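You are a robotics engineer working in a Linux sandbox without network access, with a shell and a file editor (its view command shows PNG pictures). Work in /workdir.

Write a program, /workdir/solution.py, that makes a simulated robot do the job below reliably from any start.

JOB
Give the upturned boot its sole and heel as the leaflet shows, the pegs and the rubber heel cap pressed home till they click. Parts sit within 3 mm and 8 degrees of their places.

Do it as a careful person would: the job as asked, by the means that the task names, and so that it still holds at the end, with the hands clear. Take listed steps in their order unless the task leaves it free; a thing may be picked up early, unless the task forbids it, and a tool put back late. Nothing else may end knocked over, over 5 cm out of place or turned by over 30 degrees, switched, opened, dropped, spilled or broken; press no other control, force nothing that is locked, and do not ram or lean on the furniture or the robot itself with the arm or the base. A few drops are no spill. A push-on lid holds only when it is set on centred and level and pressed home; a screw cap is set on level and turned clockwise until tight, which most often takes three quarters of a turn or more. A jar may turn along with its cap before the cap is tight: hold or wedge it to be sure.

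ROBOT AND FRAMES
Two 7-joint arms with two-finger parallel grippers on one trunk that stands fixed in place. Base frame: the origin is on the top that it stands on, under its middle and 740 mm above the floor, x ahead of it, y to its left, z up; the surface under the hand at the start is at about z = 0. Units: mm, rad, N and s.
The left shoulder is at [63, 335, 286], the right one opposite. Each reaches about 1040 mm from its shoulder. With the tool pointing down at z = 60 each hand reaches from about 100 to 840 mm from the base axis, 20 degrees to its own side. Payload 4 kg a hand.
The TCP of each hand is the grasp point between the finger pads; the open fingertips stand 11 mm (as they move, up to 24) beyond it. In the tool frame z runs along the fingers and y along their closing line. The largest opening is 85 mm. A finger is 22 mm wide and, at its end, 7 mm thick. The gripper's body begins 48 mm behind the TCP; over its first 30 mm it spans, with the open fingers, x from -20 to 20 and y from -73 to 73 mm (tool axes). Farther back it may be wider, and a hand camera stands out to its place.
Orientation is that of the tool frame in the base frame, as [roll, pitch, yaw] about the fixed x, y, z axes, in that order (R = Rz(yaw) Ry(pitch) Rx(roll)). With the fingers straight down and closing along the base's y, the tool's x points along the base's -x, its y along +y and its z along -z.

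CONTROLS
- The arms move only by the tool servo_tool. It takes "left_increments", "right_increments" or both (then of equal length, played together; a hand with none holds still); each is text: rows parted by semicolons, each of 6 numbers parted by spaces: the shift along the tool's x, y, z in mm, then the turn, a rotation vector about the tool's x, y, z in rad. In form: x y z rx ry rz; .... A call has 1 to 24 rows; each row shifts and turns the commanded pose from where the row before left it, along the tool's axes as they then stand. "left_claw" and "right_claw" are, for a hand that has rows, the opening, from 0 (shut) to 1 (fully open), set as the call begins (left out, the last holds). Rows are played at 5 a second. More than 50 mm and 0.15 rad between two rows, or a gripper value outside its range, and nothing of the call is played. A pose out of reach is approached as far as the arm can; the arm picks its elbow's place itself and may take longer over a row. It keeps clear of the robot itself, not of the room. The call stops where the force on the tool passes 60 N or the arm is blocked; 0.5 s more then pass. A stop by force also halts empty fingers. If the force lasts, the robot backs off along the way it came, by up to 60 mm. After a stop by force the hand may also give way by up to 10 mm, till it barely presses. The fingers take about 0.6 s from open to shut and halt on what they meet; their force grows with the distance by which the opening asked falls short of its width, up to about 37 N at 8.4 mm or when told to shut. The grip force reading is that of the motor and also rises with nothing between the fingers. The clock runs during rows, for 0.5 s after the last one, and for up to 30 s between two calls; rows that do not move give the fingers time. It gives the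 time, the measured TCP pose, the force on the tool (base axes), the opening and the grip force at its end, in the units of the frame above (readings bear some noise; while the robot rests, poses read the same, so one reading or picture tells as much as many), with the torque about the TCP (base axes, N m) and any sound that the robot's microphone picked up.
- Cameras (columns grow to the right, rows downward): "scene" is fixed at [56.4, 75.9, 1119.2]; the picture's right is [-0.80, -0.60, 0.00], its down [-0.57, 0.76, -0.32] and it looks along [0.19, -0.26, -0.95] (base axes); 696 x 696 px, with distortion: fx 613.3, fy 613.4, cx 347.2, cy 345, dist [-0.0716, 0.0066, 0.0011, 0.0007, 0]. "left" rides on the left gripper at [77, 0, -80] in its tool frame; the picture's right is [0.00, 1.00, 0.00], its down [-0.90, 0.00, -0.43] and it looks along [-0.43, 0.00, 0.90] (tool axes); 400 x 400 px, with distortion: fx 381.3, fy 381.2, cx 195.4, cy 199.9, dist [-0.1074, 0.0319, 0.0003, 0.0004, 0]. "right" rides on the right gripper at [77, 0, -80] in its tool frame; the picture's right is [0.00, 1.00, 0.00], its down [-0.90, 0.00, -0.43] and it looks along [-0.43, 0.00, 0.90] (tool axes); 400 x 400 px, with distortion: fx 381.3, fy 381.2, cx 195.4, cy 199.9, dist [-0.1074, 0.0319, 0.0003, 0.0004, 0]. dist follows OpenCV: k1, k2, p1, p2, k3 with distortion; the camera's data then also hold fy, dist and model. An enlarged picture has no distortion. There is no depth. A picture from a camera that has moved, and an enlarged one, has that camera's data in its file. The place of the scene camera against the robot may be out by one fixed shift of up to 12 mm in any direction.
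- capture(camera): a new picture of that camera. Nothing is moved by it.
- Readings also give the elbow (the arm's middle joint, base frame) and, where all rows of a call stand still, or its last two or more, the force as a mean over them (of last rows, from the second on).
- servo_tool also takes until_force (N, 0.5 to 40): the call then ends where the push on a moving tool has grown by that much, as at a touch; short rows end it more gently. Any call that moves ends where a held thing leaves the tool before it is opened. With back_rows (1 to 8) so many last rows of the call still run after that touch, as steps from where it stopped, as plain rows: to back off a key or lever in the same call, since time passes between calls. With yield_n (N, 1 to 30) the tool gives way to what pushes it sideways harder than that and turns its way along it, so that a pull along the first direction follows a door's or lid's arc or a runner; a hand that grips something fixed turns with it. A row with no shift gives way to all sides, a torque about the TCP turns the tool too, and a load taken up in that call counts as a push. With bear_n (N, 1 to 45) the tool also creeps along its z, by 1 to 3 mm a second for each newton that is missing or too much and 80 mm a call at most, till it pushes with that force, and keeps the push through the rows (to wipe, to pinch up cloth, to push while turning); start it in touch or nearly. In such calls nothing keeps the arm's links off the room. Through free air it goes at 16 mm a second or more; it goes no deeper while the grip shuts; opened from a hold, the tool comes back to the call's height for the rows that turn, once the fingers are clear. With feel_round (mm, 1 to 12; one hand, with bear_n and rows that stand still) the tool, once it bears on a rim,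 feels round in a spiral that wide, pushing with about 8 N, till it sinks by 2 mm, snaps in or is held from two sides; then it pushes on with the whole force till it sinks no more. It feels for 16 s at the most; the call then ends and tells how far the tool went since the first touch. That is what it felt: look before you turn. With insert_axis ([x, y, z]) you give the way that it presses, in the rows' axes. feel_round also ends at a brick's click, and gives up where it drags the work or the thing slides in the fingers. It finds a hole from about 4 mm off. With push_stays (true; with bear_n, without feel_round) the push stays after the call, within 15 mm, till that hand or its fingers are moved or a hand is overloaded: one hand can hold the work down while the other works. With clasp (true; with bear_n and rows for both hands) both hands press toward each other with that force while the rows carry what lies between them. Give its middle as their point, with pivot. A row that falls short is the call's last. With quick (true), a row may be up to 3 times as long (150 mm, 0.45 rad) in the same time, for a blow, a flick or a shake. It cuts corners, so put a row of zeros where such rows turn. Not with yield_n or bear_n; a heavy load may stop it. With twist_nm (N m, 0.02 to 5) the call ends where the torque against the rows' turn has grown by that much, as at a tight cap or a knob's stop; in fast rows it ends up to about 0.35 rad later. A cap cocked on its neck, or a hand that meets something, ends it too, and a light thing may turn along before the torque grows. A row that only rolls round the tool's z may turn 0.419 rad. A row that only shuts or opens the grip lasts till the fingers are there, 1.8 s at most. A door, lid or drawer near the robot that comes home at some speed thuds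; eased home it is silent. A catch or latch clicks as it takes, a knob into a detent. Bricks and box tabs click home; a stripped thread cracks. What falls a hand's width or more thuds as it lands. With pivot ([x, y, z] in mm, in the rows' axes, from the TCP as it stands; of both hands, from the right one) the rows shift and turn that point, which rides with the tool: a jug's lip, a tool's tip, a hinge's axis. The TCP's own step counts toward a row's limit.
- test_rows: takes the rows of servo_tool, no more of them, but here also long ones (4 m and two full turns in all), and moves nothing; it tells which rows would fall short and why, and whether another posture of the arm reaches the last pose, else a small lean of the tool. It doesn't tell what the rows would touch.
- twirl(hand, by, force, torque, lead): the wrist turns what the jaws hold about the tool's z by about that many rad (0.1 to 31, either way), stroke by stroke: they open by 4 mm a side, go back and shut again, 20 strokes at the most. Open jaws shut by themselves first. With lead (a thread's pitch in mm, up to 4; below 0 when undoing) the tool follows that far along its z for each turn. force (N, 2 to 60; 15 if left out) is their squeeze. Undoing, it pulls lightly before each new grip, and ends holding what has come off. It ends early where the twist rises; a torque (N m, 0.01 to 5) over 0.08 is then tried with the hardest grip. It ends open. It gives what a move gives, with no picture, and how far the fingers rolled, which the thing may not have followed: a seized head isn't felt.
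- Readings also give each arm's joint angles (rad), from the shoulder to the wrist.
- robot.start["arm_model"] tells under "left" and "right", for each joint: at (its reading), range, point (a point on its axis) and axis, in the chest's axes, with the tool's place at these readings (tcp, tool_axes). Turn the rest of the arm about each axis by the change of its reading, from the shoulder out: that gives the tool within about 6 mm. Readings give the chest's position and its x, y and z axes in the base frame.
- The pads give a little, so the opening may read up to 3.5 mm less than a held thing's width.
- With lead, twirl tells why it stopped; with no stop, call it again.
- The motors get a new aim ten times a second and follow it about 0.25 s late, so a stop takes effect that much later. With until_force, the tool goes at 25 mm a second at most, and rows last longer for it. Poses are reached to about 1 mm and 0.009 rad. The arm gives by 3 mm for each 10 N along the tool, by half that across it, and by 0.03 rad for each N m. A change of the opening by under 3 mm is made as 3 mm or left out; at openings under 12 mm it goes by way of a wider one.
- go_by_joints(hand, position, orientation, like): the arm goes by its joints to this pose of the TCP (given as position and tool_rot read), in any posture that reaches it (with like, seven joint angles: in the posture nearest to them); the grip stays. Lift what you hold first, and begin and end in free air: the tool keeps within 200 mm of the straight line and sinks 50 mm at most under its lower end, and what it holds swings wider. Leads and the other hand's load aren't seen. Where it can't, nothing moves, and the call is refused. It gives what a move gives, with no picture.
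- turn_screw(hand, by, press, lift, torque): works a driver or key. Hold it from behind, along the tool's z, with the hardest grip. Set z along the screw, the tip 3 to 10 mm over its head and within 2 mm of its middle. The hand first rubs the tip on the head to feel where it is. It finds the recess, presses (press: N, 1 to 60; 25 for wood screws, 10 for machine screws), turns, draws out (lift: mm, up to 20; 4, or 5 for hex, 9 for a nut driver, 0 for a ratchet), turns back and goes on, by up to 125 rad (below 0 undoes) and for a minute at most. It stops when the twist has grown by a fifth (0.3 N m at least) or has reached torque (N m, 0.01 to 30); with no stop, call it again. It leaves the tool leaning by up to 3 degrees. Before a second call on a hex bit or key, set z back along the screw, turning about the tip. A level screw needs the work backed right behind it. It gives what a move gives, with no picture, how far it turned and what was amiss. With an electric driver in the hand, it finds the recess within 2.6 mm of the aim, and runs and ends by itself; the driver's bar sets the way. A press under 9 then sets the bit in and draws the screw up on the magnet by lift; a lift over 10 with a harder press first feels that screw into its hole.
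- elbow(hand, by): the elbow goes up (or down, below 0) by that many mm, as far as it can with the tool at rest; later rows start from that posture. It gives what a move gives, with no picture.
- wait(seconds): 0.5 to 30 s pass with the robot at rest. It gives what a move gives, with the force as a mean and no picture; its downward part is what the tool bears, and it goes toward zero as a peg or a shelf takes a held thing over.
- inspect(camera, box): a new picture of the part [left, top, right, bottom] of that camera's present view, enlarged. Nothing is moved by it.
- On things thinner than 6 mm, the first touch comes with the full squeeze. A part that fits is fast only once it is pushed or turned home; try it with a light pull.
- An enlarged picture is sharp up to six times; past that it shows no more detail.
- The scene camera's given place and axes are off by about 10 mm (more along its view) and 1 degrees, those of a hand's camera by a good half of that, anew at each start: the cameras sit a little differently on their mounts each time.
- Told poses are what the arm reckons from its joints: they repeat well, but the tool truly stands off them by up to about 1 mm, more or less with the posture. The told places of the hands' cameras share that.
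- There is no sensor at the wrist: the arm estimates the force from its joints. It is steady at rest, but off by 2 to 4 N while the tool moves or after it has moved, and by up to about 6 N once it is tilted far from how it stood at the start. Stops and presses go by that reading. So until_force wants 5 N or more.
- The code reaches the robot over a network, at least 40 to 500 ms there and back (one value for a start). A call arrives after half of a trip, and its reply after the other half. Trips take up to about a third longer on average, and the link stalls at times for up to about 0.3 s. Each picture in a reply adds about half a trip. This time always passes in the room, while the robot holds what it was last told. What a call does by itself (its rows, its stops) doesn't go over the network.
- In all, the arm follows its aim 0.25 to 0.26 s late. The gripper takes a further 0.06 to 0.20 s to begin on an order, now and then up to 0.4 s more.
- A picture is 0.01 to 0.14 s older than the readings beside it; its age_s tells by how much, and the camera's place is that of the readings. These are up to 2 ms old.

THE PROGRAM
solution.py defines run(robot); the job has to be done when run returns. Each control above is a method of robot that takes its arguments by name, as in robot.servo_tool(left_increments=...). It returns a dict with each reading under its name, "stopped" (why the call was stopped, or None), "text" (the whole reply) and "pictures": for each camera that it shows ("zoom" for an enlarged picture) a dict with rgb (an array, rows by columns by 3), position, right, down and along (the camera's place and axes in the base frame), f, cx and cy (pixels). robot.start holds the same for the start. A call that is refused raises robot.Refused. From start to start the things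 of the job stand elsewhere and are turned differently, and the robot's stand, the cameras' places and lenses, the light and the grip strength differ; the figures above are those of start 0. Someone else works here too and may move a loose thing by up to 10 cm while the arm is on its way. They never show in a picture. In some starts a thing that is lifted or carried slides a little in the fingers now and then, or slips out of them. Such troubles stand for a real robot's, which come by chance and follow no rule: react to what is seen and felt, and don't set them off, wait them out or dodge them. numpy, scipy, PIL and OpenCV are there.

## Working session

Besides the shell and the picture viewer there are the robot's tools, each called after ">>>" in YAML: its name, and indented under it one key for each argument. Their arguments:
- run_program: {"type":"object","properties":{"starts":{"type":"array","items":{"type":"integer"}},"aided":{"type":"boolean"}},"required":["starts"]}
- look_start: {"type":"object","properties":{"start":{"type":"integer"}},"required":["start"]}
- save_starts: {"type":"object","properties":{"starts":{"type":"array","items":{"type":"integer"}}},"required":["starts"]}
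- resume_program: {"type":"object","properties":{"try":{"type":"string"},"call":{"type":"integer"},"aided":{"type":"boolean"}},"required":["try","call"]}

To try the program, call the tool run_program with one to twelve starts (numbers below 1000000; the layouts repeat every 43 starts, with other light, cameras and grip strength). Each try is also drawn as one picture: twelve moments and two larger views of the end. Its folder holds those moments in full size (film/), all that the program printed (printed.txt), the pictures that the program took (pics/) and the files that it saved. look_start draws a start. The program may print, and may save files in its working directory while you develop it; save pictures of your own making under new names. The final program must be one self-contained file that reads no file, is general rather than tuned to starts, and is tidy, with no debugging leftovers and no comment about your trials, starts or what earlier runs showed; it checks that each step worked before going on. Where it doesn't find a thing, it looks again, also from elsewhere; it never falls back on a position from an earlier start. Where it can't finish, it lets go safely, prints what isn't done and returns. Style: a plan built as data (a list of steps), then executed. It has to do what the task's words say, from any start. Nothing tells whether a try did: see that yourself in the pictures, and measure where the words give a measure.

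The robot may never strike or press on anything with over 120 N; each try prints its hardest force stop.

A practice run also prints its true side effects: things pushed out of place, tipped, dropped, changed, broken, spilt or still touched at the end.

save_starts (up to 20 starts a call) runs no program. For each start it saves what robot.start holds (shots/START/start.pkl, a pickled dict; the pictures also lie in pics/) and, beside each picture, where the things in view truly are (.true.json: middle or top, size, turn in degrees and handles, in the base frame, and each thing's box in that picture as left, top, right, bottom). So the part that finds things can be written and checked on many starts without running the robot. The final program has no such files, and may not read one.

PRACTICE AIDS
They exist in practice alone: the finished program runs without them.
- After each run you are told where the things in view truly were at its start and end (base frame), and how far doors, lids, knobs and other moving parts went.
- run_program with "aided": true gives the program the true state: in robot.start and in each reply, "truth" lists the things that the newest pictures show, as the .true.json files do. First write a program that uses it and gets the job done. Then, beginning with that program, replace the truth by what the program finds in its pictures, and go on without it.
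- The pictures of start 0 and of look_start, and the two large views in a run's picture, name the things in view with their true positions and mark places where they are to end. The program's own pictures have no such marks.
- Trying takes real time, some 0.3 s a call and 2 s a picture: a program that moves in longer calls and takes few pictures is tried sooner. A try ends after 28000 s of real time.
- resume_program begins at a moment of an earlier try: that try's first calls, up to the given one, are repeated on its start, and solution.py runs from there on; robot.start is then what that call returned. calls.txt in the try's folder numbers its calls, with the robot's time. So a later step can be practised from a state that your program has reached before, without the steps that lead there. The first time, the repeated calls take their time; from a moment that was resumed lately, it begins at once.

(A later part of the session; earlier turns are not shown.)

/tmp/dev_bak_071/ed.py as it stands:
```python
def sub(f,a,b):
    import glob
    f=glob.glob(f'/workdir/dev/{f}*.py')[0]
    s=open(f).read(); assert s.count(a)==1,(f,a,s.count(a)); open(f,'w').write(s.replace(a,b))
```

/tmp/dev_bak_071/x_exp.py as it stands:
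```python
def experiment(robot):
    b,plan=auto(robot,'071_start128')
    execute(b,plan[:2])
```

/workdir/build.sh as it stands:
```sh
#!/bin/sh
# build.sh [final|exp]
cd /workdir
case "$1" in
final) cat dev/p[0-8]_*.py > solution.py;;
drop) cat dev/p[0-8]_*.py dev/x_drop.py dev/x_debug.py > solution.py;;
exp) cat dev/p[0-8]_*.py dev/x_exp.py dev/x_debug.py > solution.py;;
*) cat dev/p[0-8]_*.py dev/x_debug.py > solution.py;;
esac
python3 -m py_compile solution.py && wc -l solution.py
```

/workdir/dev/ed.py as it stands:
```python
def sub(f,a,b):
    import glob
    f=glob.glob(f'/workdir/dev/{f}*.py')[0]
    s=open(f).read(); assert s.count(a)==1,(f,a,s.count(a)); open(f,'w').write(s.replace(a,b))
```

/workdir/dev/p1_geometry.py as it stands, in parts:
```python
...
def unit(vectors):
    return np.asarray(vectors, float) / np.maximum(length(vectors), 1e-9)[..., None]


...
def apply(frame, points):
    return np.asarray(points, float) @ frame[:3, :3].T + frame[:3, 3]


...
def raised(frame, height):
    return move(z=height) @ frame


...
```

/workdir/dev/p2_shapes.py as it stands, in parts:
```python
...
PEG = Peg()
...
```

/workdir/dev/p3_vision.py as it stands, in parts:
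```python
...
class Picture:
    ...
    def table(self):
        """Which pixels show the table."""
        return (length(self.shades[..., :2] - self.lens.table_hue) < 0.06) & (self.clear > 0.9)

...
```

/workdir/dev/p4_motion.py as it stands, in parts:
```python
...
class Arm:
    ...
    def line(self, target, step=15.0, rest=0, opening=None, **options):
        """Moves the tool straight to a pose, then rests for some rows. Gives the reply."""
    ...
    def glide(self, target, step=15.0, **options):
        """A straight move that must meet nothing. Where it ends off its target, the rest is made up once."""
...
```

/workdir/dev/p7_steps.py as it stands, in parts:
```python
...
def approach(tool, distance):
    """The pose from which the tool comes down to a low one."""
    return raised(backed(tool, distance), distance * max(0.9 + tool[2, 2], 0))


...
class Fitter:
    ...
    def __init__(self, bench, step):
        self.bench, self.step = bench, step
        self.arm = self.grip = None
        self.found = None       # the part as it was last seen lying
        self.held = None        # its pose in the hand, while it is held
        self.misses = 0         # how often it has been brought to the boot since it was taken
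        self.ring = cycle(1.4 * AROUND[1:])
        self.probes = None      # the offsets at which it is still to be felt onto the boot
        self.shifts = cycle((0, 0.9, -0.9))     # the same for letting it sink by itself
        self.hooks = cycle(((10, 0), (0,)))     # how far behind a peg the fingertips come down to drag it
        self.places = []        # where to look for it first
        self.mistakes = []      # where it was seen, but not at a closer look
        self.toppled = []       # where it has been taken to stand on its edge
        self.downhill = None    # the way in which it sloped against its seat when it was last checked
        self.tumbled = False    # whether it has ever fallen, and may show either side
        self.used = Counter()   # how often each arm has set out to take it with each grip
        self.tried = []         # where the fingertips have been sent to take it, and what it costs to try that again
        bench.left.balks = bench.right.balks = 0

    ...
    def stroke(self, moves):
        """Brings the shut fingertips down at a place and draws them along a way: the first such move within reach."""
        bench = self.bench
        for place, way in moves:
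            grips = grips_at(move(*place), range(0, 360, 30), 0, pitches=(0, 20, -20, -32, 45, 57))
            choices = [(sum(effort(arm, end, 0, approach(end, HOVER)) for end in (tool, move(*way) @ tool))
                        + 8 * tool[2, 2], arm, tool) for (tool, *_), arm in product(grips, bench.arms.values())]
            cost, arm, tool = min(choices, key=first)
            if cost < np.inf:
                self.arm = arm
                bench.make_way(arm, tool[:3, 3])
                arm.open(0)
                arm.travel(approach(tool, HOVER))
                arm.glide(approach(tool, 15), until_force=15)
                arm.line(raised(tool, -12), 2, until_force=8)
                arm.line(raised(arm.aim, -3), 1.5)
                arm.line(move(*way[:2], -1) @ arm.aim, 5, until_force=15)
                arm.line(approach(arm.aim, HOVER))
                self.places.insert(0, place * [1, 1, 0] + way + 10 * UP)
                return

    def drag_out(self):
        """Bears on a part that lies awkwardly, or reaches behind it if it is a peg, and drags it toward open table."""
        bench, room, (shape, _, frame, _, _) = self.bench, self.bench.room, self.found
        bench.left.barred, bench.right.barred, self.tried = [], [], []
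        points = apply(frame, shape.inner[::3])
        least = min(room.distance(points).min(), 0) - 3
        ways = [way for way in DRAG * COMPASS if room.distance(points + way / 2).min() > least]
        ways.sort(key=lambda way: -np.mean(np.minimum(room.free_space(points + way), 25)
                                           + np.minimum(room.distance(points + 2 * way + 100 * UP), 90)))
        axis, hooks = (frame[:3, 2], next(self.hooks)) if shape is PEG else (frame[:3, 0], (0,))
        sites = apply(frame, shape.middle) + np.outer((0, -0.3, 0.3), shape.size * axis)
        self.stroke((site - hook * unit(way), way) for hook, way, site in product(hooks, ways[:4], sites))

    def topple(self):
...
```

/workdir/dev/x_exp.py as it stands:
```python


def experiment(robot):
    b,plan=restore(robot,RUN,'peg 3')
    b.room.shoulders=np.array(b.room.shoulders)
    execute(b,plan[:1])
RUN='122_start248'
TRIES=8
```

View /workdir/pics/a.png

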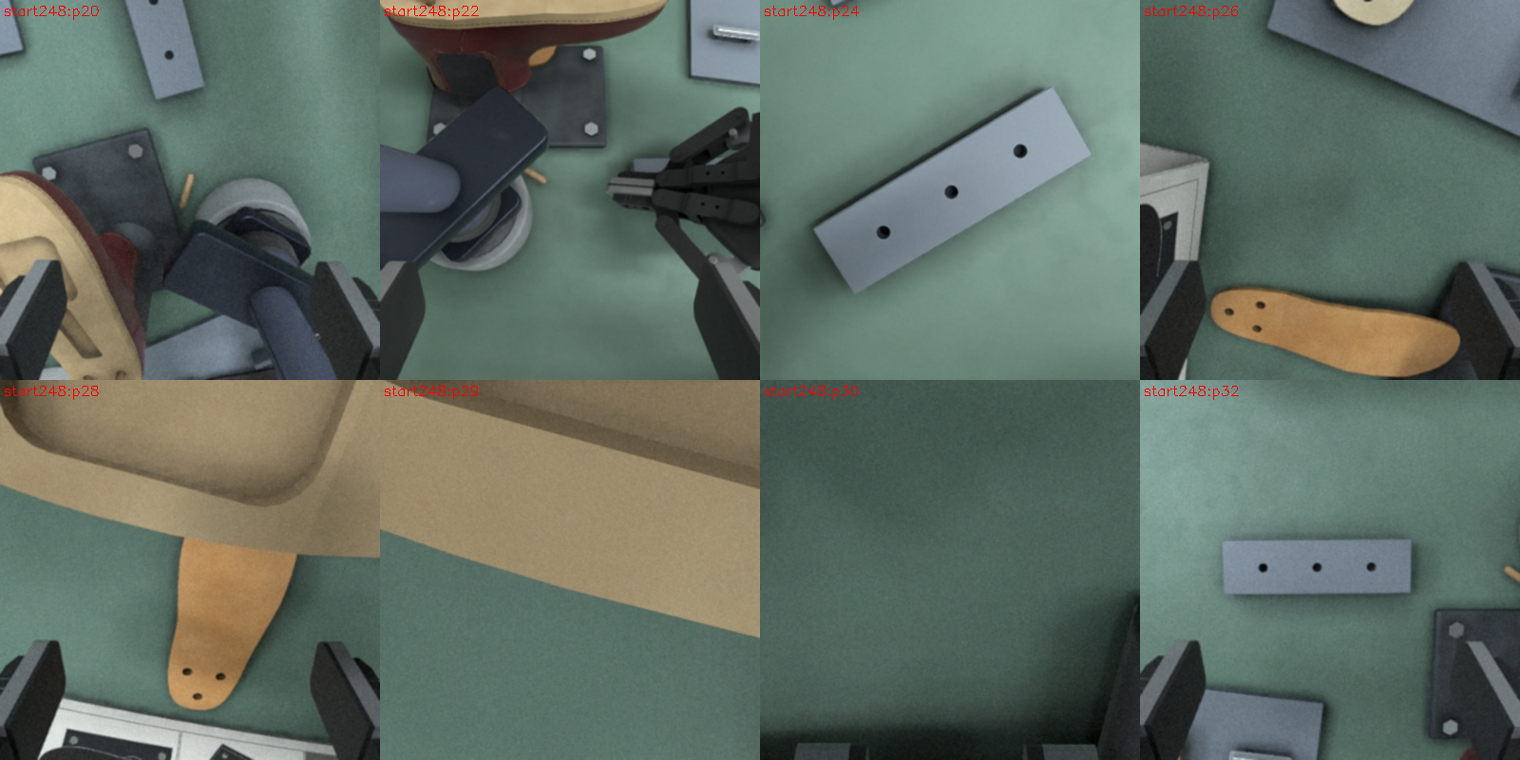

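```bash
cd /workdir/dev; cat > /tmp/e1.py <<'E'
from ed import *
sub('p7','''                arm.glide(approach(tool, 15), until_force=15)
                arm.line(raised(tool, -12), 2, until_force=8)
''','''                arm.glide(approach(tool, 15), until_force=15)
                if not arm.line(raised(tool, 8), 2, until_force=8)["stopped"]:
                    arm.line(raised(tool, -12), 1.5, until_force=8)
''')
E
PYTHONPATH=.:$PYTHONPATH python3 /tmp/e1.py; cd ..; sed -i 's/^TRIES=8/TRIES=6/' dev/x_exp.py; ./build.sh exp
```

```text
2194 solution.py
```

>>> resume_program:
  try: "122_start248"
  call: 339

```text
start 248: the program ran to its end; ended at 1650 s after 220 calls; force stops 0; side effects: none; picture: runs/126_start248/film.png
truly, at the start (base frame, mm): leather midsole middle [195.0, 142.0, 9.0], turned -131.0 degrees; rubber outsole middle [-137.0, 183.0, 18.0], turned 46.0 degrees; brown heel lift middle [494.0, -118.0, 19.0], turned -51.0 degrees; cream heel lift middle [387.0, 14.0, 19.0], turned -51.0 degrees; red heel lift middle [441.0, -53.0, 19.0], turned -51.0 degrees; steel shank middle [310.0, -50.0, 19.0], turned -51.0 degrees; cork filler middle [364.0, -116.0, 19.0], turned -51.0 degrees; beech peg middle [139.0, -99.0, 21.0], turned -44.0 degrees; beech peg middle [168.0, -127.0, 21.0], turned -44.0 degrees; beech peg middle [197.0, -155.0, 21.0], turned -44.0 degrees; rubber heel cap middle [416.0, -182.0, 21.0], turned -51.0 degrees; heel board middle [399.0, -87.0, 9.0], turned -51.0 degrees
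truly, at the end (base frame, mm): leather midsole middle [195.0, 142.0, 9.0], turned -131.0 degrees; rubber outsole middle [-137.0, 183.0, 18.0], turned 46.0 degrees; brown heel lift middle [494.0, -118.0, 19.0], turned -51.0 degrees; cream heel lift middle [387.0, 14.0, 19.0], turned -51.0 degrees; red heel lift middle [441.0, -53.0, 19.0], turned -51.0 degrees; steel shank middle [310.0, -50.0, 19.0], turned -51.0 degrees; cork filler middle [364.0, -116.0, 19.0], turned -51.0 degrees; beech peg middle [59.0, 7.0, 3.0], turned 19.0 degrees; beech peg middle [72.0, 77.0, 152.0], turned -29.0 degrees; beech peg middle [87.0, 94.0, 152.0], turned 22.0 degrees; rubber heel cap middle [416.0, -182.0, 21.0], turned -51.0 degrees; peg block middle [169.0, -128.0, 8.0], turned -44.0 degrees; heel board middle [399.0, -87.0, 9.0], turned -51.0 degrees; sole board middle [-123.0, 192.0, 14.0], turned -28.0 degrees; leaflet middle [263.0, 358.0, 133.0], turned -44.0 degrees
peg 3: drag_out @926x3 | peg 3: no hand could take it where it lay @965x4 | peg 3: it was not found @1461 | peg 3: it does not lie where it was seen @1561
```

```bash
cd /workdir/dev; cat > /tmp/e1.py <<'E'
from ed import *
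sub('p7','''        axis, hooks = (frame[:3, 2], next(self.hooks)) if shape is PEG else (frame[:3, 0], (0,))
        sites = apply(frame, shape.middle) + np.outer((0, -0.3, 0.3), shape.size * axis)
        self.stroke((site - hook * unit(way), way) for hook, way, site in product(hooks, ways[:4], sites))
''','''        shares = (0,) if shape is PEG else (0, -0.3, 0.3)
        sites = [apply(frame, shape.middle + [share * shape.size, 0, 0]) for share in shares]
        self.stroke((site, way) for way, site in product(ways[:4], sites))
''')
sub('p7','''        self.hooks = cycle(((10, 0), (0,)))     # how far behind a peg the fingertips come down to drag it
''','')
sub('p7','"""Bears on a part that lies awkwardly, or reaches behind it if it is a peg, and drags it toward open table."""','"""Bears on a part that lies awkwardly, and drags it toward open table."""')
sub('p7','''                if not arm.line(raised(tool, 8), 2, until_force=8)["stopped"]:
                    arm.line(raised(tool, -12), 1.5, until_force=8)
''','''                arm.line(raised(tool, -12), 2, until_force=8)
''')
E
PYTHONPATH=.:$PYTHONPATH python3 /tmp/e1.py; cd ..; ./build.sh
```

```text
2184 solution.py
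```

>>> run_program:
  starts: [235,236,237,238,239,240,241,242,243,244,245,246]

```text
start 235: the program ran to its end; ended at 777 s after 368 calls; force stops 0; side effects: none; picture: runs/127_start235/film.png
truly, at the start (base frame, mm): leather midsole middle [368.0, 288.0, 23.0], turned -86.0 degrees; rubber outsole middle [204.0, 40.0, 10.0], turned 18.0 degrees; brown heel lift middle [445.0, -355.0, 19.0], turned -102.0 degrees; cream heel lift middle [479.0, -189.0, 19.0], turned -102.0 degrees; red heel lift middle [462.0, -272.0, 19.0], turned -102.0 degrees; steel shank middle [382.0, -170.0, 19.0], turned -102.0 degrees; cork filler middle [365.0, -253.0, 19.0], turned -102.0 degrees; beech peg middle [240.0, -86.0, 21.0], turned -96.0 degrees; beech peg middle [236.0, -126.0, 21.0], turned -96.0 degrees; beech peg middle [232.0, -166.0, 21.0], turned -96.0 degrees; rubber heel cap middle [347.0, -336.0, 21.0], turned -102.0 degrees; leaflet middle [646.0, 70.0, 133.0], turned -89.0 degrees; heel board middle [409.0, -262.0, 9.0], turned -102.0 degrees; peg block middle [236.0, -126.0, 8.0], turned -96.0 degrees
truly, at the end (base frame, mm): leather midsole middle [317.0, 47.0, 150.0], turned -90.0 degrees; rubber outsole middle [317.0, 47.0, 154.0], turned -90.0 degrees; brown heel lift middle [317.0, 115.0, 154.0], turned -91.0 degrees; cream heel lift middle [317.0, 114.0, 159.0], turned -90.0 degrees; red heel lift middle [317.0, 113.0, 163.0], turned -90.0 degrees; beech peg middle [305.0, 104.0, 152.0], turned -135.0 degrees; beech peg middle [329.0, 104.0, 152.0], turned -59.0 degrees; beech peg middle [317.0, 126.0, 152.0], turned -45.0 degrees; rubber heel cap middle [317.0, 113.0, 170.0], turned -90.0 degrees; peg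 block middle [235.0, -126.0, 8.0], turned -96.0 degrees; leaflet middle [646.0, 70.0, 133.0], turned -89.0 degrees; sole board middle [289.0, 311.0, 14.0], turned -94.0 degrees; heel board middle [409.0, -262.0, 9.0], turned -102.0 degrees
cork filler: settle True @370 | rubber outsole: it yields, and has to be taken by its middle @444 | brown heel lift: the right hand stop in row 6: LEFT; the command @542 | brown heel lift: the right arm stop: LEFT; the commanded pose is @584 | The sole and the heel are fitted. @776

start 236: the program ran to its end; ended at 632 s after 325 calls; force stops 0; side effects: none; picture: runs/127_start236/film.png
truly, at the start (base frame, mm): leather midsole middle [301.0, 523.0, 18.0], turned 102.0 degrees; rubber outsole middle [230.0, 310.0, 6.0], turned 169.0 degrees; brown heel lift middle [460.0, -173.0, 19.0], turned -94.0 degrees; cream heel lift middle [471.0, -4.0, 19.0], turned -94.0 degrees; red heel lift middle [465.0, -89.0, 19.0], turned -94.0 degrees; steel shank middle [372.0, 2.0, 19.0], turned -94.0 degrees; cork filler middle [366.0, -83.0, 19.0], turned -94.0 degrees; beech peg middle [123.0, 4.0, 21.0], turned -54.0 degrees; beech peg middle [146.0, -28.0, 21.0], turned -54.0 degrees; beech peg middle [170.0, -60.0, 21.0], turned -54.0 degrees; rubber heel cap middle [360.0, -168.0, 21.0], turned -94.0 degrees; leaflet middle [632.0, 176.0, 133.0], turned -91.0 degrees; heel board middle [411.0, -86.0, 9.0], turned -94.0 degrees; sole board middle [337.0, 434.0, 14.0], turned -105.0 degrees; peg block middle [146.0, -28.0, 8.0], turned -54.0 degrees
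truly, at the end (base frame, mm): leather midsole middle [318.0, 147.0, 150.0], turned -90.0 degrees; rubber outsole middle [318.0, 146.0, 154.0], turned -90.0 degrees; brown heel lift middle [317.0, 215.0, 154.0], turned -90.0 degrees; cream heel lift middle [317.0, 214.0, 159.0], turned -90.0 degrees; red heel lift middle [317.0, 214.0, 163.0], turned -90.0 degrees; beech peg middle [329.0, 204.0, 152.0], turned -75.0 degrees; beech peg middle [317.0, 226.0, 152.0], turned -45.0 degrees; rubber heel cap middle [317.0, 213.0, 170.0], turned -90.0 degrees; peg block middle [148.0, -29.0, 8.0], turned -55.0 degrees; heel board middle [411.0, -86.0, 9.0], turned -94.0 degrees; leaflet middle [632.0, 176.0, 133.0], turned -91.0 degrees; sole board middle [340.0, 439.0, 14.0], turned -106.0 degrees
rubber outsole: it yields, and has to be taken by its middle @406 | The sole and the heel are fitted. @632

start 237: the program ran to its end; ended at 764 s after 352 calls; force stops 0; side effects: none; picture: runs/127_start237/film.png
truly, at the start (base frame, mm): leather midsole middle [439.0, 434.0, 17.0], turned 63.0 degrees; rubber outsole middle [257.0, 321.0, 16.0], turned -126.0 degrees; brown heel lift middle [406.0, -258.0, 19.0], turned -93.0 degrees; cream heel lift middle [414.0, -89.0, 19.0], turned -93.0 degrees; red heel lift middle [410.0, -174.0, 19.0], turned -93.0 degrees; steel shank middle [315.0, -86.0, 19.0], turned -93.0 degrees; cork filler middle [311.0, -170.0, 19.0], turned -93.0 degrees; beech peg middle [147.0, -73.0, 21.0], turned -81.0 degrees; beech peg middle [153.0, -112.0, 21.0], turned -81.0 degrees; beech peg middle [159.0, -152.0, 21.0], turned -81.0 degrees; rubber heel cap middle [306.0, -255.0, 21.0], turned -93.0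 degrees; leaflet middle [594.0, 26.0, 133.0], turned -89.0 degrees; heel board middle [356.0, -172.0, 9.0], turned -93.0 degrees; sole board middle [346.0, 346.0, 14.0], turned -84.0 degrees; peg block middle [153.0, -112.0, 8.0], turned -81.0 degrees
truly, at the end (base frame, mm): leather midsole middle [268.0, 47.0, 150.0], turned -90.0 degrees; rubber outsole middle [268.0, 47.0, 154.0], turned -90.0 degrees; brown heel lift middle [267.0, 115.0, 154.0], turned -91.0 degrees; cream heel lift middle [266.0, 115.0, 159.0], turned -90.0 degrees; red heel lift middle [267.0, 114.0, 163.0], turned -90.0 degrees; beech peg middle [279.0, 104.0, 152.0], turned -135.0 degrees; rubber heel cap middle [267.0, 113.0, 170.0], turned -90.0 degrees; peg block middle [153.0, -112.0, 8.0], turned -81.0 degrees; heel board middle [356.0, -172.0, 9.0], turned -93.0 degrees; leaflet middle [594.0, 26.0, 133.0], turned -89.0 degrees; sole board middle [346.0, 345.0, 14.0], turned -84.0 degrees
peg 1: probe [-1.4  0. ] @197 | rubber outsole: it yields, and has to be taken by its middle @477 | rubber outsole: the fingers met something on their way down @517 | The sole and the heel are fitted. @764

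start 238: the program ran to its end; ended at 639 s after 328 calls; force stops 0; side effects: none; picture: runs/127_start238/film.png
truly, at the start (base frame, mm): leather midsole middle [224.0, 345.0, 9.0], turned 77.0 degrees; rubber outsole middle [207.0, 32.0, 10.0], turned 18.0 degrees; brown heel lift middle [479.0, -278.0, 19.0], turned -88.0 degrees; cream heel lift middle [472.0, -108.0, 19.0], turned -88.0 degrees; red heel lift middle [475.0, -194.0, 19.0], turned -88.0 degrees; steel shank middle [372.0, -113.0, 19.0], turned -88.0 degrees; cork filler middle [376.0, -198.0, 19.0], turned -88.0 degrees; beech peg middle [220.0, -193.0, 21.0], turned -68.0 degrees; beech peg middle [235.0, -230.0, 21.0], turned -68.0 degrees; rubber heel cap middle [379.0, -283.0, 21.0], turned -88.0 degrees; leaflet middle [648.0, 111.0, 133.0], turned -91.0 degrees
truly, at the end (base frame, mm): leather midsole middle [318.0, 47.0, 150.0], turned -90.0 degrees; rubber outsole middle [318.0, 46.0, 154.0], turned -90.0 degrees; brown heel lift middle [317.0, 115.0, 154.0], turned -90.0 degrees; cream heel lift middle [316.0, 114.0, 159.0], turned -90.0 degrees; red heel lift middle [317.0, 114.0, 163.0], turned -90.0 degrees; beech peg middle [329.0, 104.0, 152.0], turned -75.0 degrees; rubber heel cap middle [317.0, 113.0, 170.0], turned -90.0 degrees; peg block middle [220.0, -193.0, 8.0], turned -68.0 degrees; heel board middle [421.0, -197.0, 9.0], turned -88.0 degrees; leaflet middle [648.0, 111.0, 133.0], turned -91.0 degrees; sole board middle [355.0, 329.0, 14.0], turned -105.0 degrees
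rubber outsole: it yields, and has to be taken by its middle @422 | The sole and the heel are fitted. @639

start 239: the program ran to its end; ended at 649 s after 344 calls; force stops 0; side effects: none; picture: runs/127_start239/film.png
truly, at the start (base frame, mm): leather midsole middle [311.0, 127.0, 7.0], turned 120.0 degrees; rubber outsole middle [100.0, 106.0, 12.0], turned -174.0 degrees; brown heel lift middle [374.0, -240.0, 19.0], turned -79.0 degrees; cream heel lift middle [343.0, -74.0, 19.0], turned -79.0 degrees; red heel lift middle [359.0, -157.0, 19.0], turned -79.0 degrees; steel shank middle [245.0, -93.0, 19.0], turned -79.0 degrees; cork filler middle [261.0, -177.0, 19.0], turned -79.0 degrees; beech peg middle [134.0, -122.0, 21.0], turned -96.0 degrees; beech peg middle [129.0, -162.0, 21.0], turned -96.0 degrees; beech peg middle [125.0, -201.0, 21.0], turned -96.0 degrees; rubber heel cap middle [276.0, -260.0, 21.0], turned -79.0 degrees; leaflet middle [548.0, 19.0, 133.0], turned -89.0 degrees
truly, at the end (base frame, mm): leather midsole middle [218.0, 47.0, 150.0], turned -90.0 degrees; rubber outsole middle [218.0, 46.0, 154.0], turned -90.0 degrees; brown heel lift middle [217.0, 115.0, 154.0], turned -90.0 degrees; cream heel lift middle [217.0, 115.0, 159.0], turned -90.0 degrees; red heel lift middle [217.0, 114.0, 163.0], turned -90.0 degrees; beech peg middle [205.0, 104.0, 152.0], turned -120.0 degrees; beech peg middle [229.0, 104.0, 152.0], turned -78.0 degrees; beech peg middle [217.0, 126.0, 152.0], turned -156.0 degrees; rubber heel cap middle [217.0, 113.0, 170.0], turned -90.0 degrees; peg block middle [130.0, -161.0, 8.0], turned -96.0 degrees; heel board middle [305.0, -168.0, 9.0], turned -79.0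 degrees; leaflet middle [548.0, 19.0, 133.0], turned -89.0 degrees; sole board middle [288.0, 341.0, 14.0], turned -97.0 degrees
peg 2: press @216 | peg 3: press @280 | cork filler: settle True @379 | The sole and the heel are fitted. @648

start 240: the program ran to its end; ended at 153 s after 59 calls; force stops 0; side effects: none; picture: runs/127_start240/film.png
truly, at the start (base frame, mm): leather midsole middle [492.0, 392.0, 12.0], turned 146.0 degrees; rubber outsole middle [226.0, 302.0, 6.0], turned -94.0 degrees; brown heel lift middle [477.0, -296.0, 19.0], turned -93.0 degrees; cream heel lift middle [485.0, -127.0, 19.0], turned -93.0 degrees; red heel lift middle [481.0, -212.0, 19.0], turned -93.0 degrees; steel shank middle [386.0, -123.0, 19.0], turned -93.0 degrees; cork filler middle [382.0, -208.0, 19.0], turned -93.0 degrees; beech peg middle [191.0, -32.0, 21.0], turned -70.0 degrees; beech peg middle [205.0, -69.0, 21.0], turned -70.0 degrees; beech peg middle [219.0, -107.0, 21.0], turned -70.0 degrees; rubber heel cap middle [377.0, -293.0, 21.0], turned -93.0 degrees; leaflet middle [641.0, 67.0, 133.0], turned -90.0 degrees; heel board middle [427.0, -210.0, 9.0], turned -93.0 degrees; sole board middle [412.0, 305.0, 14.0], turned -95.0 degrees; peg block middle [205.0, -69.0, 8.0], turned -70.0 degrees
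truly, at the end (base frame, mm): leather midsole middle [492.0, 392.0, 12.0], turned 146.0 degrees; rubber outsole middle [226.0, 302.0, 6.0], turned -94.0 degrees; brown heel lift middle [477.0, -296.0, 19.0], turned -93.0 degrees; cream heel lift middle [485.0, -127.0, 19.0], turned -93.0 degrees; red heel lift middle [481.0, -212.0, 19.0], turned -93.0 degrees; steel shank middle [386.0, -123.0, 19.0], turned -93.0 degrees; cork filler middle [382.0, -208.0, 19.0], turned -93.0 degrees; beech peg middle [191.0, -32.0, 21.0], turned -70.0 degrees; beech peg middle [205.0, -69.0, 21.0], turned -70.0 degrees; beech peg middle [219.0, -107.0, 21.0], turned -70.0 degrees; rubber heel cap middle [377.0, -293.0, 21.0], turned -93.0 degrees; peg block middle [205.0, -69.0, 8.0], turned -70.0 degrees; leaflet middle [641.0, 67.0, 133.0], turned -90.0 degrees; heel board middle [427.0, -210.0, 9.0], turned -93.0 degrees; sole board middle [412.0, 305.0, 14.0], turned -95.0 degrees
raw
    self.room.note(picture)
    ~~~~~~~~~~~~~~^^^^^^^^^
  File "solution.py", line 564, in note
    offsets = np.maximum(np.sort(self.table @ normals.T, axis=0)[-8],
                         ~~~~~~~~~~~~~~~~~~~~~~~~~~~~~~~~~~~~~~~^^^^
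IndexError: index -8 is out of bounds for axis 0 with size 0
 @153

start 241: the program ran to its end; ended at 647 s after 333 calls; force stops 0; side effects: none; picture: runs/127_start241/film.png
truly, at the start (base frame, mm): leather midsole middle [270.0, 380.0, 18.0], turned -140.0 degrees; rubber outsole middle [128.0, 27.0, 6.0], turned 72.0 degrees; brown heel lift middle [432.0, -346.0, 19.0], turned -91.0 degrees; cream heel lift middle [435.0, -176.0, 19.0], turned -91.0 degrees; red heel lift middle [434.0, -261.0, 19.0], turned -91.0 degrees; steel shank middle [336.0, -175.0, 19.0], turned -91.0 degrees; cork filler middle [334.0, -260.0, 19.0], turned -91.0 degrees; beech peg middle [200.0, -152.0, 21.0], turned -87.0 degrees; beech peg middle [204.0, -232.0, 21.0], turned -87.0 degrees; rubber heel cap middle [332.0, -345.0, 21.0], turned -91.0 degrees; leaflet middle [593.0, 53.0, 133.0], turned -91.0 degrees; heel board middle [379.0, -261.0, 9.0], turned -91.0 degrees
truly, at the end (base frame, mm): leather midsole middle [268.0, 47.0, 150.0], turned -90.0 degrees; rubber outsole middle [268.0, 47.0, 154.0], turned -90.0 degrees; brown heel lift middle [267.0, 115.0, 154.0], turned -90.0 degrees; cream heel lift middle [266.0, 114.0, 159.0], turned -90.0 degrees; red heel lift middle [267.0, 113.0, 163.0], turned -90.0 degrees; beech peg middle [279.0, 104.0, 152.0], turned -60.0 degrees; rubber heel cap middle [267.0, 113.0, 170.0], turned -90.0 degrees; peg block middle [202.0, -191.0, 8.0], turned -87.0 degrees; leaflet middle [593.0, 53.0, 133.0], turned -91.0 degrees; heel board middle [379.0, -261.0, 9.0], turned -91.0 degrees; sole board middle [339.0, 359.0, 14.0], turned -83.0 degrees
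rubber outsole: it yields, and has to be taken by its middle @426 | The sole and the heel are fitted. @646

start 242: the program ran to its end; ended at 780 s after 358 calls; force stops 0; side effects: none; picture: runs/127_start242/film.png
truly, at the start (base frame, mm): leather midsole middle [339.0, 218.0, 21.0], turned 82.0 degrees; rubber outsole middle [160.0, 10.0, 10.0], turned -61.0 degrees; brown heel lift middle [389.0, -352.0, 19.0], turned -92.0 degrees; cream heel lift middle [395.0, -183.0, 19.0], turned -92.0 degrees; red heel lift middle [392.0, -268.0, 19.0], turned -92.0 degrees; steel shank middle [296.0, -180.0, 19.0], turned -92.0 degrees; cork filler middle [293.0, -265.0, 19.0], turned -92.0 degrees; beech peg middle [102.0, -192.0, 21.0], turned -87.0 degrees; beech peg middle [104.0, -232.0, 21.0], turned -87.0 degrees; rubber heel cap middle [289.0, -349.0, 21.0], turned -92.0 degrees; leaflet middle [587.0, 71.0, 133.0], turned -89.0 degrees; heel board middle [337.0, -267.0, 9.0], turned -92.0 degrees
truly, at the end (base frame, mm): leather midsole middle [268.0, -3.0, 150.0], turned -90.0 degrees; rubber outsole middle [268.0, -4.0, 154.0], turned -90.0 degrees; brown heel lift middle [267.0, 65.0, 154.0], turned -90.0 degrees; cream heel lift middle [267.0, 65.0, 159.0], turned -90.0 degrees; red heel lift middle [266.0, 64.0, 163.0], turned -90.0 degrees; beech peg middle [255.0, 54.0, 152.0], turned -90.0 degrees; beech peg middle [279.0, 54.0, 152.0], turned -135.0 degrees; beech peg middle [267.0, 76.0, 152.0], turned 105.0 degrees; rubber heel cap middle [267.0, 63.0, 170.0], turned -90.0 degrees; peg block middle [103.0, -190.0, 8.0], turned -88.0 degrees; heel board middle [337.0, -267.0, 9.0], turned -92.0 degrees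; leaflet middle [587.0, 71.0, 133.0], turned -89.0 degrees; sole board middle [283.0, 296.0, 14.0], turned -112.0 degrees
peg 2: the left hand stop in row 6: LEFT; the commanded pose is  @229 | peg 2: press @284 | leather midsole: probe [-1.4  0. ] @513 | rubber outsole: it yields, and has to be taken by its middle @544 | The sole and the heel are fitted. @780

start 243: the program ran to its end; ended at 766 s after 393 calls; force stops 0; side effects: none; picture: runs/127_start243/film.png
truly, at the start (base frame, mm): leather midsole middle [462.0, 302.0, 14.0], turned -116.0 degrees; rubber outsole middle [282.0, 387.0, 15.0], turned -132.0 degrees; brown heel lift middle [459.0, -352.0, 19.0], turned -86.0 degrees; cream heel lift middle [446.0, -183.0, 19.0], turned -86.0 degrees; red heel lift middle [453.0, -268.0, 19.0], turned -86.0 degrees; steel shank middle [347.0, -192.0, 19.0], turned -86.0 degrees; cork filler middle [353.0, -276.0, 19.0], turned -86.0 degrees; beech peg middle [238.0, -123.0, 21.0], turned -127.0 degrees; beech peg middle [214.0, -154.0, 21.0], turned -127.0 degrees; beech peg middle [189.0, -186.0, 21.0], turned -127.0 degrees; rubber heel cap middle [359.0, -361.0, 21.0], turned -86.0 degrees; leaflet middle [642.0, 120.0, 133.0], turned -91.0 degrees; heel board middle [398.0, -273.0, 9.0], turned -86.0 degrees
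truly, at the end (base frame, mm): leather midsole middle [317.0, 46.0, 150.0], turned -90.0 degrees; rubber outsole middle [317.0, 46.0, 154.0], turned -90.0 degrees; brown heel lift middle [316.0, 115.0, 154.0], turned -90.0 degrees; cream heel lift middle [316.0, 114.0, 159.0], turned -90.0 degrees; red heel lift middle [317.0, 114.0, 163.0], turned -89.0 degrees; beech peg middle [329.0, 104.0, 152.0], turned -104.0 degrees; rubber heel cap middle [317.0, 113.0, 170.0], turned -90.0 degrees; peg block middle [214.0, -154.0, 8.0], turned -127.0 degrees; leaflet middle [642.0, 120.0, 133.0], turned -91.0 degrees; heel board middle [398.0, -273.0, 9.0], turned -86.0 degrees; sole board middle [359.0, 311.0, 14.0], turned -118.0 degrees
peg 1: press @178 | peg 2: press @254 | cork filler: the right arm stop: LEFT; the commanded pose is now @385 | cork filler: settle True @445 | leather midsole: probe [-1.4  0. ] @491 | rubber outsole: it yields, and has to be taken by its middle @523 | rubber outsole: the right hand did not get where it was sent @569 | The sole and the heel are fitted. @765

start 244: the program ran to its end; ended at 662 s after 327 calls; force stops 0; side effects: none; picture: runs/127_start244/film.png
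truly, at the start (base frame, mm): leather midsole middle [431.0, 35.0, 11.0], turned -136.0 degrees; rubber outsole middle [225.0, 233.0, 11.0], turned 135.0 degrees; brown heel lift middle [455.0, -331.0, 19.0], turned -91.0 degrees; cream heel lift middle [459.0, -162.0, 19.0], turned -91.0 degrees; red heel lift middle [457.0, -247.0, 19.0], turned -91.0 degrees; steel shank middle [359.0, -160.0, 19.0], turned -91.0 degrees; cork filler middle [357.0, -245.0, 19.0], turned -91.0 degrees; rubber heel cap middle [355.0, -330.0, 21.0], turned -91.0 degrees; leaflet middle [641.0, 78.0, 133.0], turned -88.0 degrees; heel board middle [402.0, -246.0, 9.0], turned -91.0 degrees
truly, at the end (base frame, mm): leather midsole middle [317.0, 47.0, 150.0], turned -90.0 degrees; rubber outsole middle [317.0, 47.0, 154.0], turned -91.0 degrees; brown heel lift middle [316.0, 114.0, 154.0], turned -90.0 degrees; cream heel lift middle [317.0, 114.0, 159.0], turned -90.0 degrees; red heel lift middle [317.0, 113.0, 163.0], turned -90.0 degrees; beech peg middle [329.0, 104.0, 152.0], turned -165.0 degrees; rubber heel cap middle [317.0, 113.0, 170.0], turned -90.0 degrees; peg block middle [122.0, -138.0, 8.0], turned -124.0 degrees; leaflet middle [641.0, 78.0, 133.0], turned -88.0 degrees; heel board middle [402.0, -246.0, 9.0], turned -91.0 degrees; sole board middle [357.0, 314.0, 14.0], turned -91.0 degrees
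rubber outsole: it yields, and has to be taken by its middle @437 | The sole and the heel are fitted. @661

start 245: the program ran to its end; ended at 769 s after 345 calls; force stops 0; side effects: none; picture: runs/127_start245/film.png
truly, at the start (base frame, mm): leather midsole middle [226.0, 191.0, 5.0], turned 93.0 degrees; rubber outsole middle [423.0, 249.0, 11.0], turned -173.0 degrees; brown heel lift middle [446.0, -218.0, 19.0], turned -96.0 degrees; cream heel lift middle [464.0, -49.0, 19.0], turned -96.0 degrees; red heel lift middle [455.0, -134.0, 19.0], turned -96.0 degrees; steel shank middle [365.0, -39.0, 19.0], turned -96.0 degrees; cork filler middle [356.0, -124.0, 19.0], turned -96.0 degrees; beech peg middle [219.0, -81.0, 21.0], turned -76.0 degrees; beech peg middle [229.0, -120.0, 21.0], turned -76.0 degrees; beech peg middle [238.0, -159.0, 21.0], turned -76.0 degrees; rubber heel cap middle [346.0, -208.0, 21.0], turned -96.0 degrees; heel board middle [401.0, -129.0, 9.0], turned -96.0 degrees; leaflet middle [641.0, 265.0, 133.0], turned -92.0 degrees; peg block middle [229.0, -120.0, 8.0], turned -76.0 degrees
truly, at the end (base frame, mm): leather midsole middle [318.0, 146.0, 150.0], turned -90.0 degrees; rubber outsole middle [318.0, 147.0, 154.0], turned -90.0 degrees; brown heel lift middle [317.0, 214.0, 154.0], turned -90.0 degrees; cream heel lift middle [317.0, 215.0, 159.0], turned -90.0 degrees; red heel lift middle [317.0, 214.0, 163.0], turned -90.0 degrees; beech peg middle [305.0, 204.0, 152.0], turned -75.0 degrees; beech peg middle [329.0, 204.0, 152.0], turned -65.0 degrees; beech peg middle [317.0, 226.0, 152.0], turned -26.0 degrees; rubber heel cap middle [317.0, 213.0, 170.0], turned -90.0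 degrees; peg block middle [229.0, -120.0, 8.0], turned -76.0 degrees; heel board middle [401.0, -129.0, 9.0], turned -96.0 degrees; leaflet middle [641.0, 265.0, 133.0], turned -92.0 degrees; sole board middle [377.0, 417.0, 14.0], turned -90.0 degrees
leather midsole: set_down @421 | The sole and the heel are fitted. @768

start 246: the program ran to its end; ended at 716 s after 358 calls; force stops 0; side effects: none; picture: runs/127_start246/film.png
truly, at the start (base frame, mm): leather midsole middle [357.0, 354.0, 22.0], turned -83.0 degrees; rubber outsole middle [194.0, 203.0, 9.0], turned -9.0 degrees; brown heel lift middle [450.0, -334.0, 19.0], turned -97.0 degrees; cream heel lift middle [469.0, -165.0, 19.0], turned -97.0 degrees; red heel lift middle [459.0, -250.0, 19.0], turned -97.0 degrees; steel shank middle [370.0, -155.0, 19.0], turned -97.0 degrees; cork filler middle [360.0, -239.0, 19.0], turned -97.0 degrees; beech peg middle [166.0, -56.0, 21.0], turned -107.0 degrees; beech peg middle [155.0, -94.0, 21.0], turned -107.0 degrees; beech peg middle [143.0, -133.0, 21.0], turned -107.0 degrees; rubber heel cap middle [350.0, -323.0, 21.0], turned -97.0 degrees; leaflet middle [633.0, 58.0, 133.0], turned -90.0 degrees; heel board middle [405.0, -245.0, 9.0], turned -97.0 degrees; peg block middle [155.0, -94.0, 8.0], turned -107.0 degrees
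truly, at the end (base frame, mm): leather midsole middle [318.0, 47.0, 150.0], turned -90.0 degrees; rubber outsole middle [318.0, 47.0, 154.0], turned -90.0 degrees; brown heel lift middle [316.0, 114.0, 154.0], turned -91.0 degrees; cream heel lift middle [317.0, 114.0, 159.0], turned -90.0 degrees; red heel lift middle [317.0, 114.0, 163.0], turned -90.0 degrees; beech peg middle [329.0, 104.0, 152.0], turned -117.0 degrees; rubber heel cap middle [317.0, 113.0, 170.0], turned -90.0 degrees; peg block middle [154.0, -95.0, 8.0], turned -107.0 degrees; leaflet middle [633.0, 58.0, 133.0], turned -90.0 degrees; heel board middle [405.0, -245.0, 9.0], turned -97.0 degrees; sole board middle [285.0, 318.0, 14.0], turned -71.0 degrees
cork filler: the right arm stop: LEFT; the commanded pose is now @342 | rubber outsole: it yields, and has to be taken by its middle @449 | red heel lift: the right arm stop: LEFT; the commanded pose is n @600 | The sole and the heel are fitted. @715
```

```bash
cd /workdir; ls runs/127_start240 runs/127_start240/pics | head -40; grep -n "learn_hue" -r dev/p*.py; grep -n "def learn_hue" -A32 dev/p3_*.py
```

```text
runs/127_start240:
calls.txt
debug.pkl
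film
film.png
log.txt
pics
printed.txt
solution.py
states.pkl

runs/127_start240/pics:
000_left.json
000_left.png
000_right.json
000_right.png
000_scene.json
000_scene.png
003_left.json
003_left.png
009_right.json
009_right.png
012_left.json
012_left.png
014_right.json
014_right.png
017_left.json
017_left.png
019_right.json
019_right.png
024_left.json
024_left.png
027_left.json
027_left.png
030_left.json
030_left.png
033_left.json
033_left.png
036_left.json
036_left.png
dev/p3_vision.py:35:    def learn_hue(self, picture):
dev/p5_job.py:38:        picture.lens.learn_hue(picture)
dev/p5_job.py:67:            arm.lens.learn_hue(arm.first_view)
35:    def learn_hue(self, picture):
36-        hues = picture.shades[::6, ::6, :2].reshape(-1, 2)
37-        self.hues = np.vstack([self.hues, hues[(hues.max(1) < 0.07) & (hues.sum(1) < -0.13)]])
38-        if len(self.hues) > 400:
39-            greenness = -self.hues.sum(1)
40-            self.table_hue = np.median(self.hues[greenness >= np.percentile(greenness, 70)], axis=0)
41-            for _ in range(4):
42-                self.table_hue = self.hues[length(self.hues - self.table_hue) < 0.06].mean(0)
43-
44-
45-class Picture:
46-    """One picture with its camera's geometry.
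47-
48-    tool and width place the fingers, balls stand for an arm in the view, and bodies tells how far points are from
49-    what else may block it.
50-    """
51-
52-    def __init__(self, data, lens, tool, width, balls=np.empty((0, 4)), bodies=None):
53-        self.lens, self.tool, self.width = lens, tool, width
54-        self.told = camera_pose(data)
55-        self.focal = np.array([data["f"], data.get("fy", data["f"])])
56-        self.centre = np.array([data["cx"], data["cy"]]) - 0.5
57-        self.distortion = np.array(data.get("dist", np.zeros(5)))
58-        self.rgb = cv2.GaussianBlur(np.float32(data["rgb"]), (0, 0), 0.6)
59-        self.shades = shades(cv2.GaussianBlur(self.rgb, (0, 0), 0.8))
60-        grid = np.stack(np.meshgrid(*[np.linspace(0, len(self.rgb) - 1, 80)] * 2), axis=-1)
61-        rays, offsets = self.rays(grid), balls[:, :3] - self.camera[:3, 3]
62-        hidden = self.behind_fingers(self.camera[:3, 3] + 300 * rays)
63-        hidden |= np.any(rays @ offsets.T > np.sqrt(np.maximum(length(offsets) ** 2 - balls[:, 3] ** 2, 0)), axis=1)
64-        depth = np.full(len(rays), 0.0 if bodies else 1e4)
65-        for _ in range(30 if bodies else 0):
66-            depth += np.clip(bodies(self.camera[:3, 3] + depth[:, None] * rays) + 3, 0, 200)
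67-        self.clear, self.depth = (cv2.resize(np.float32(image).reshape(80, 80), self.rgb.shape[1::-1])
```

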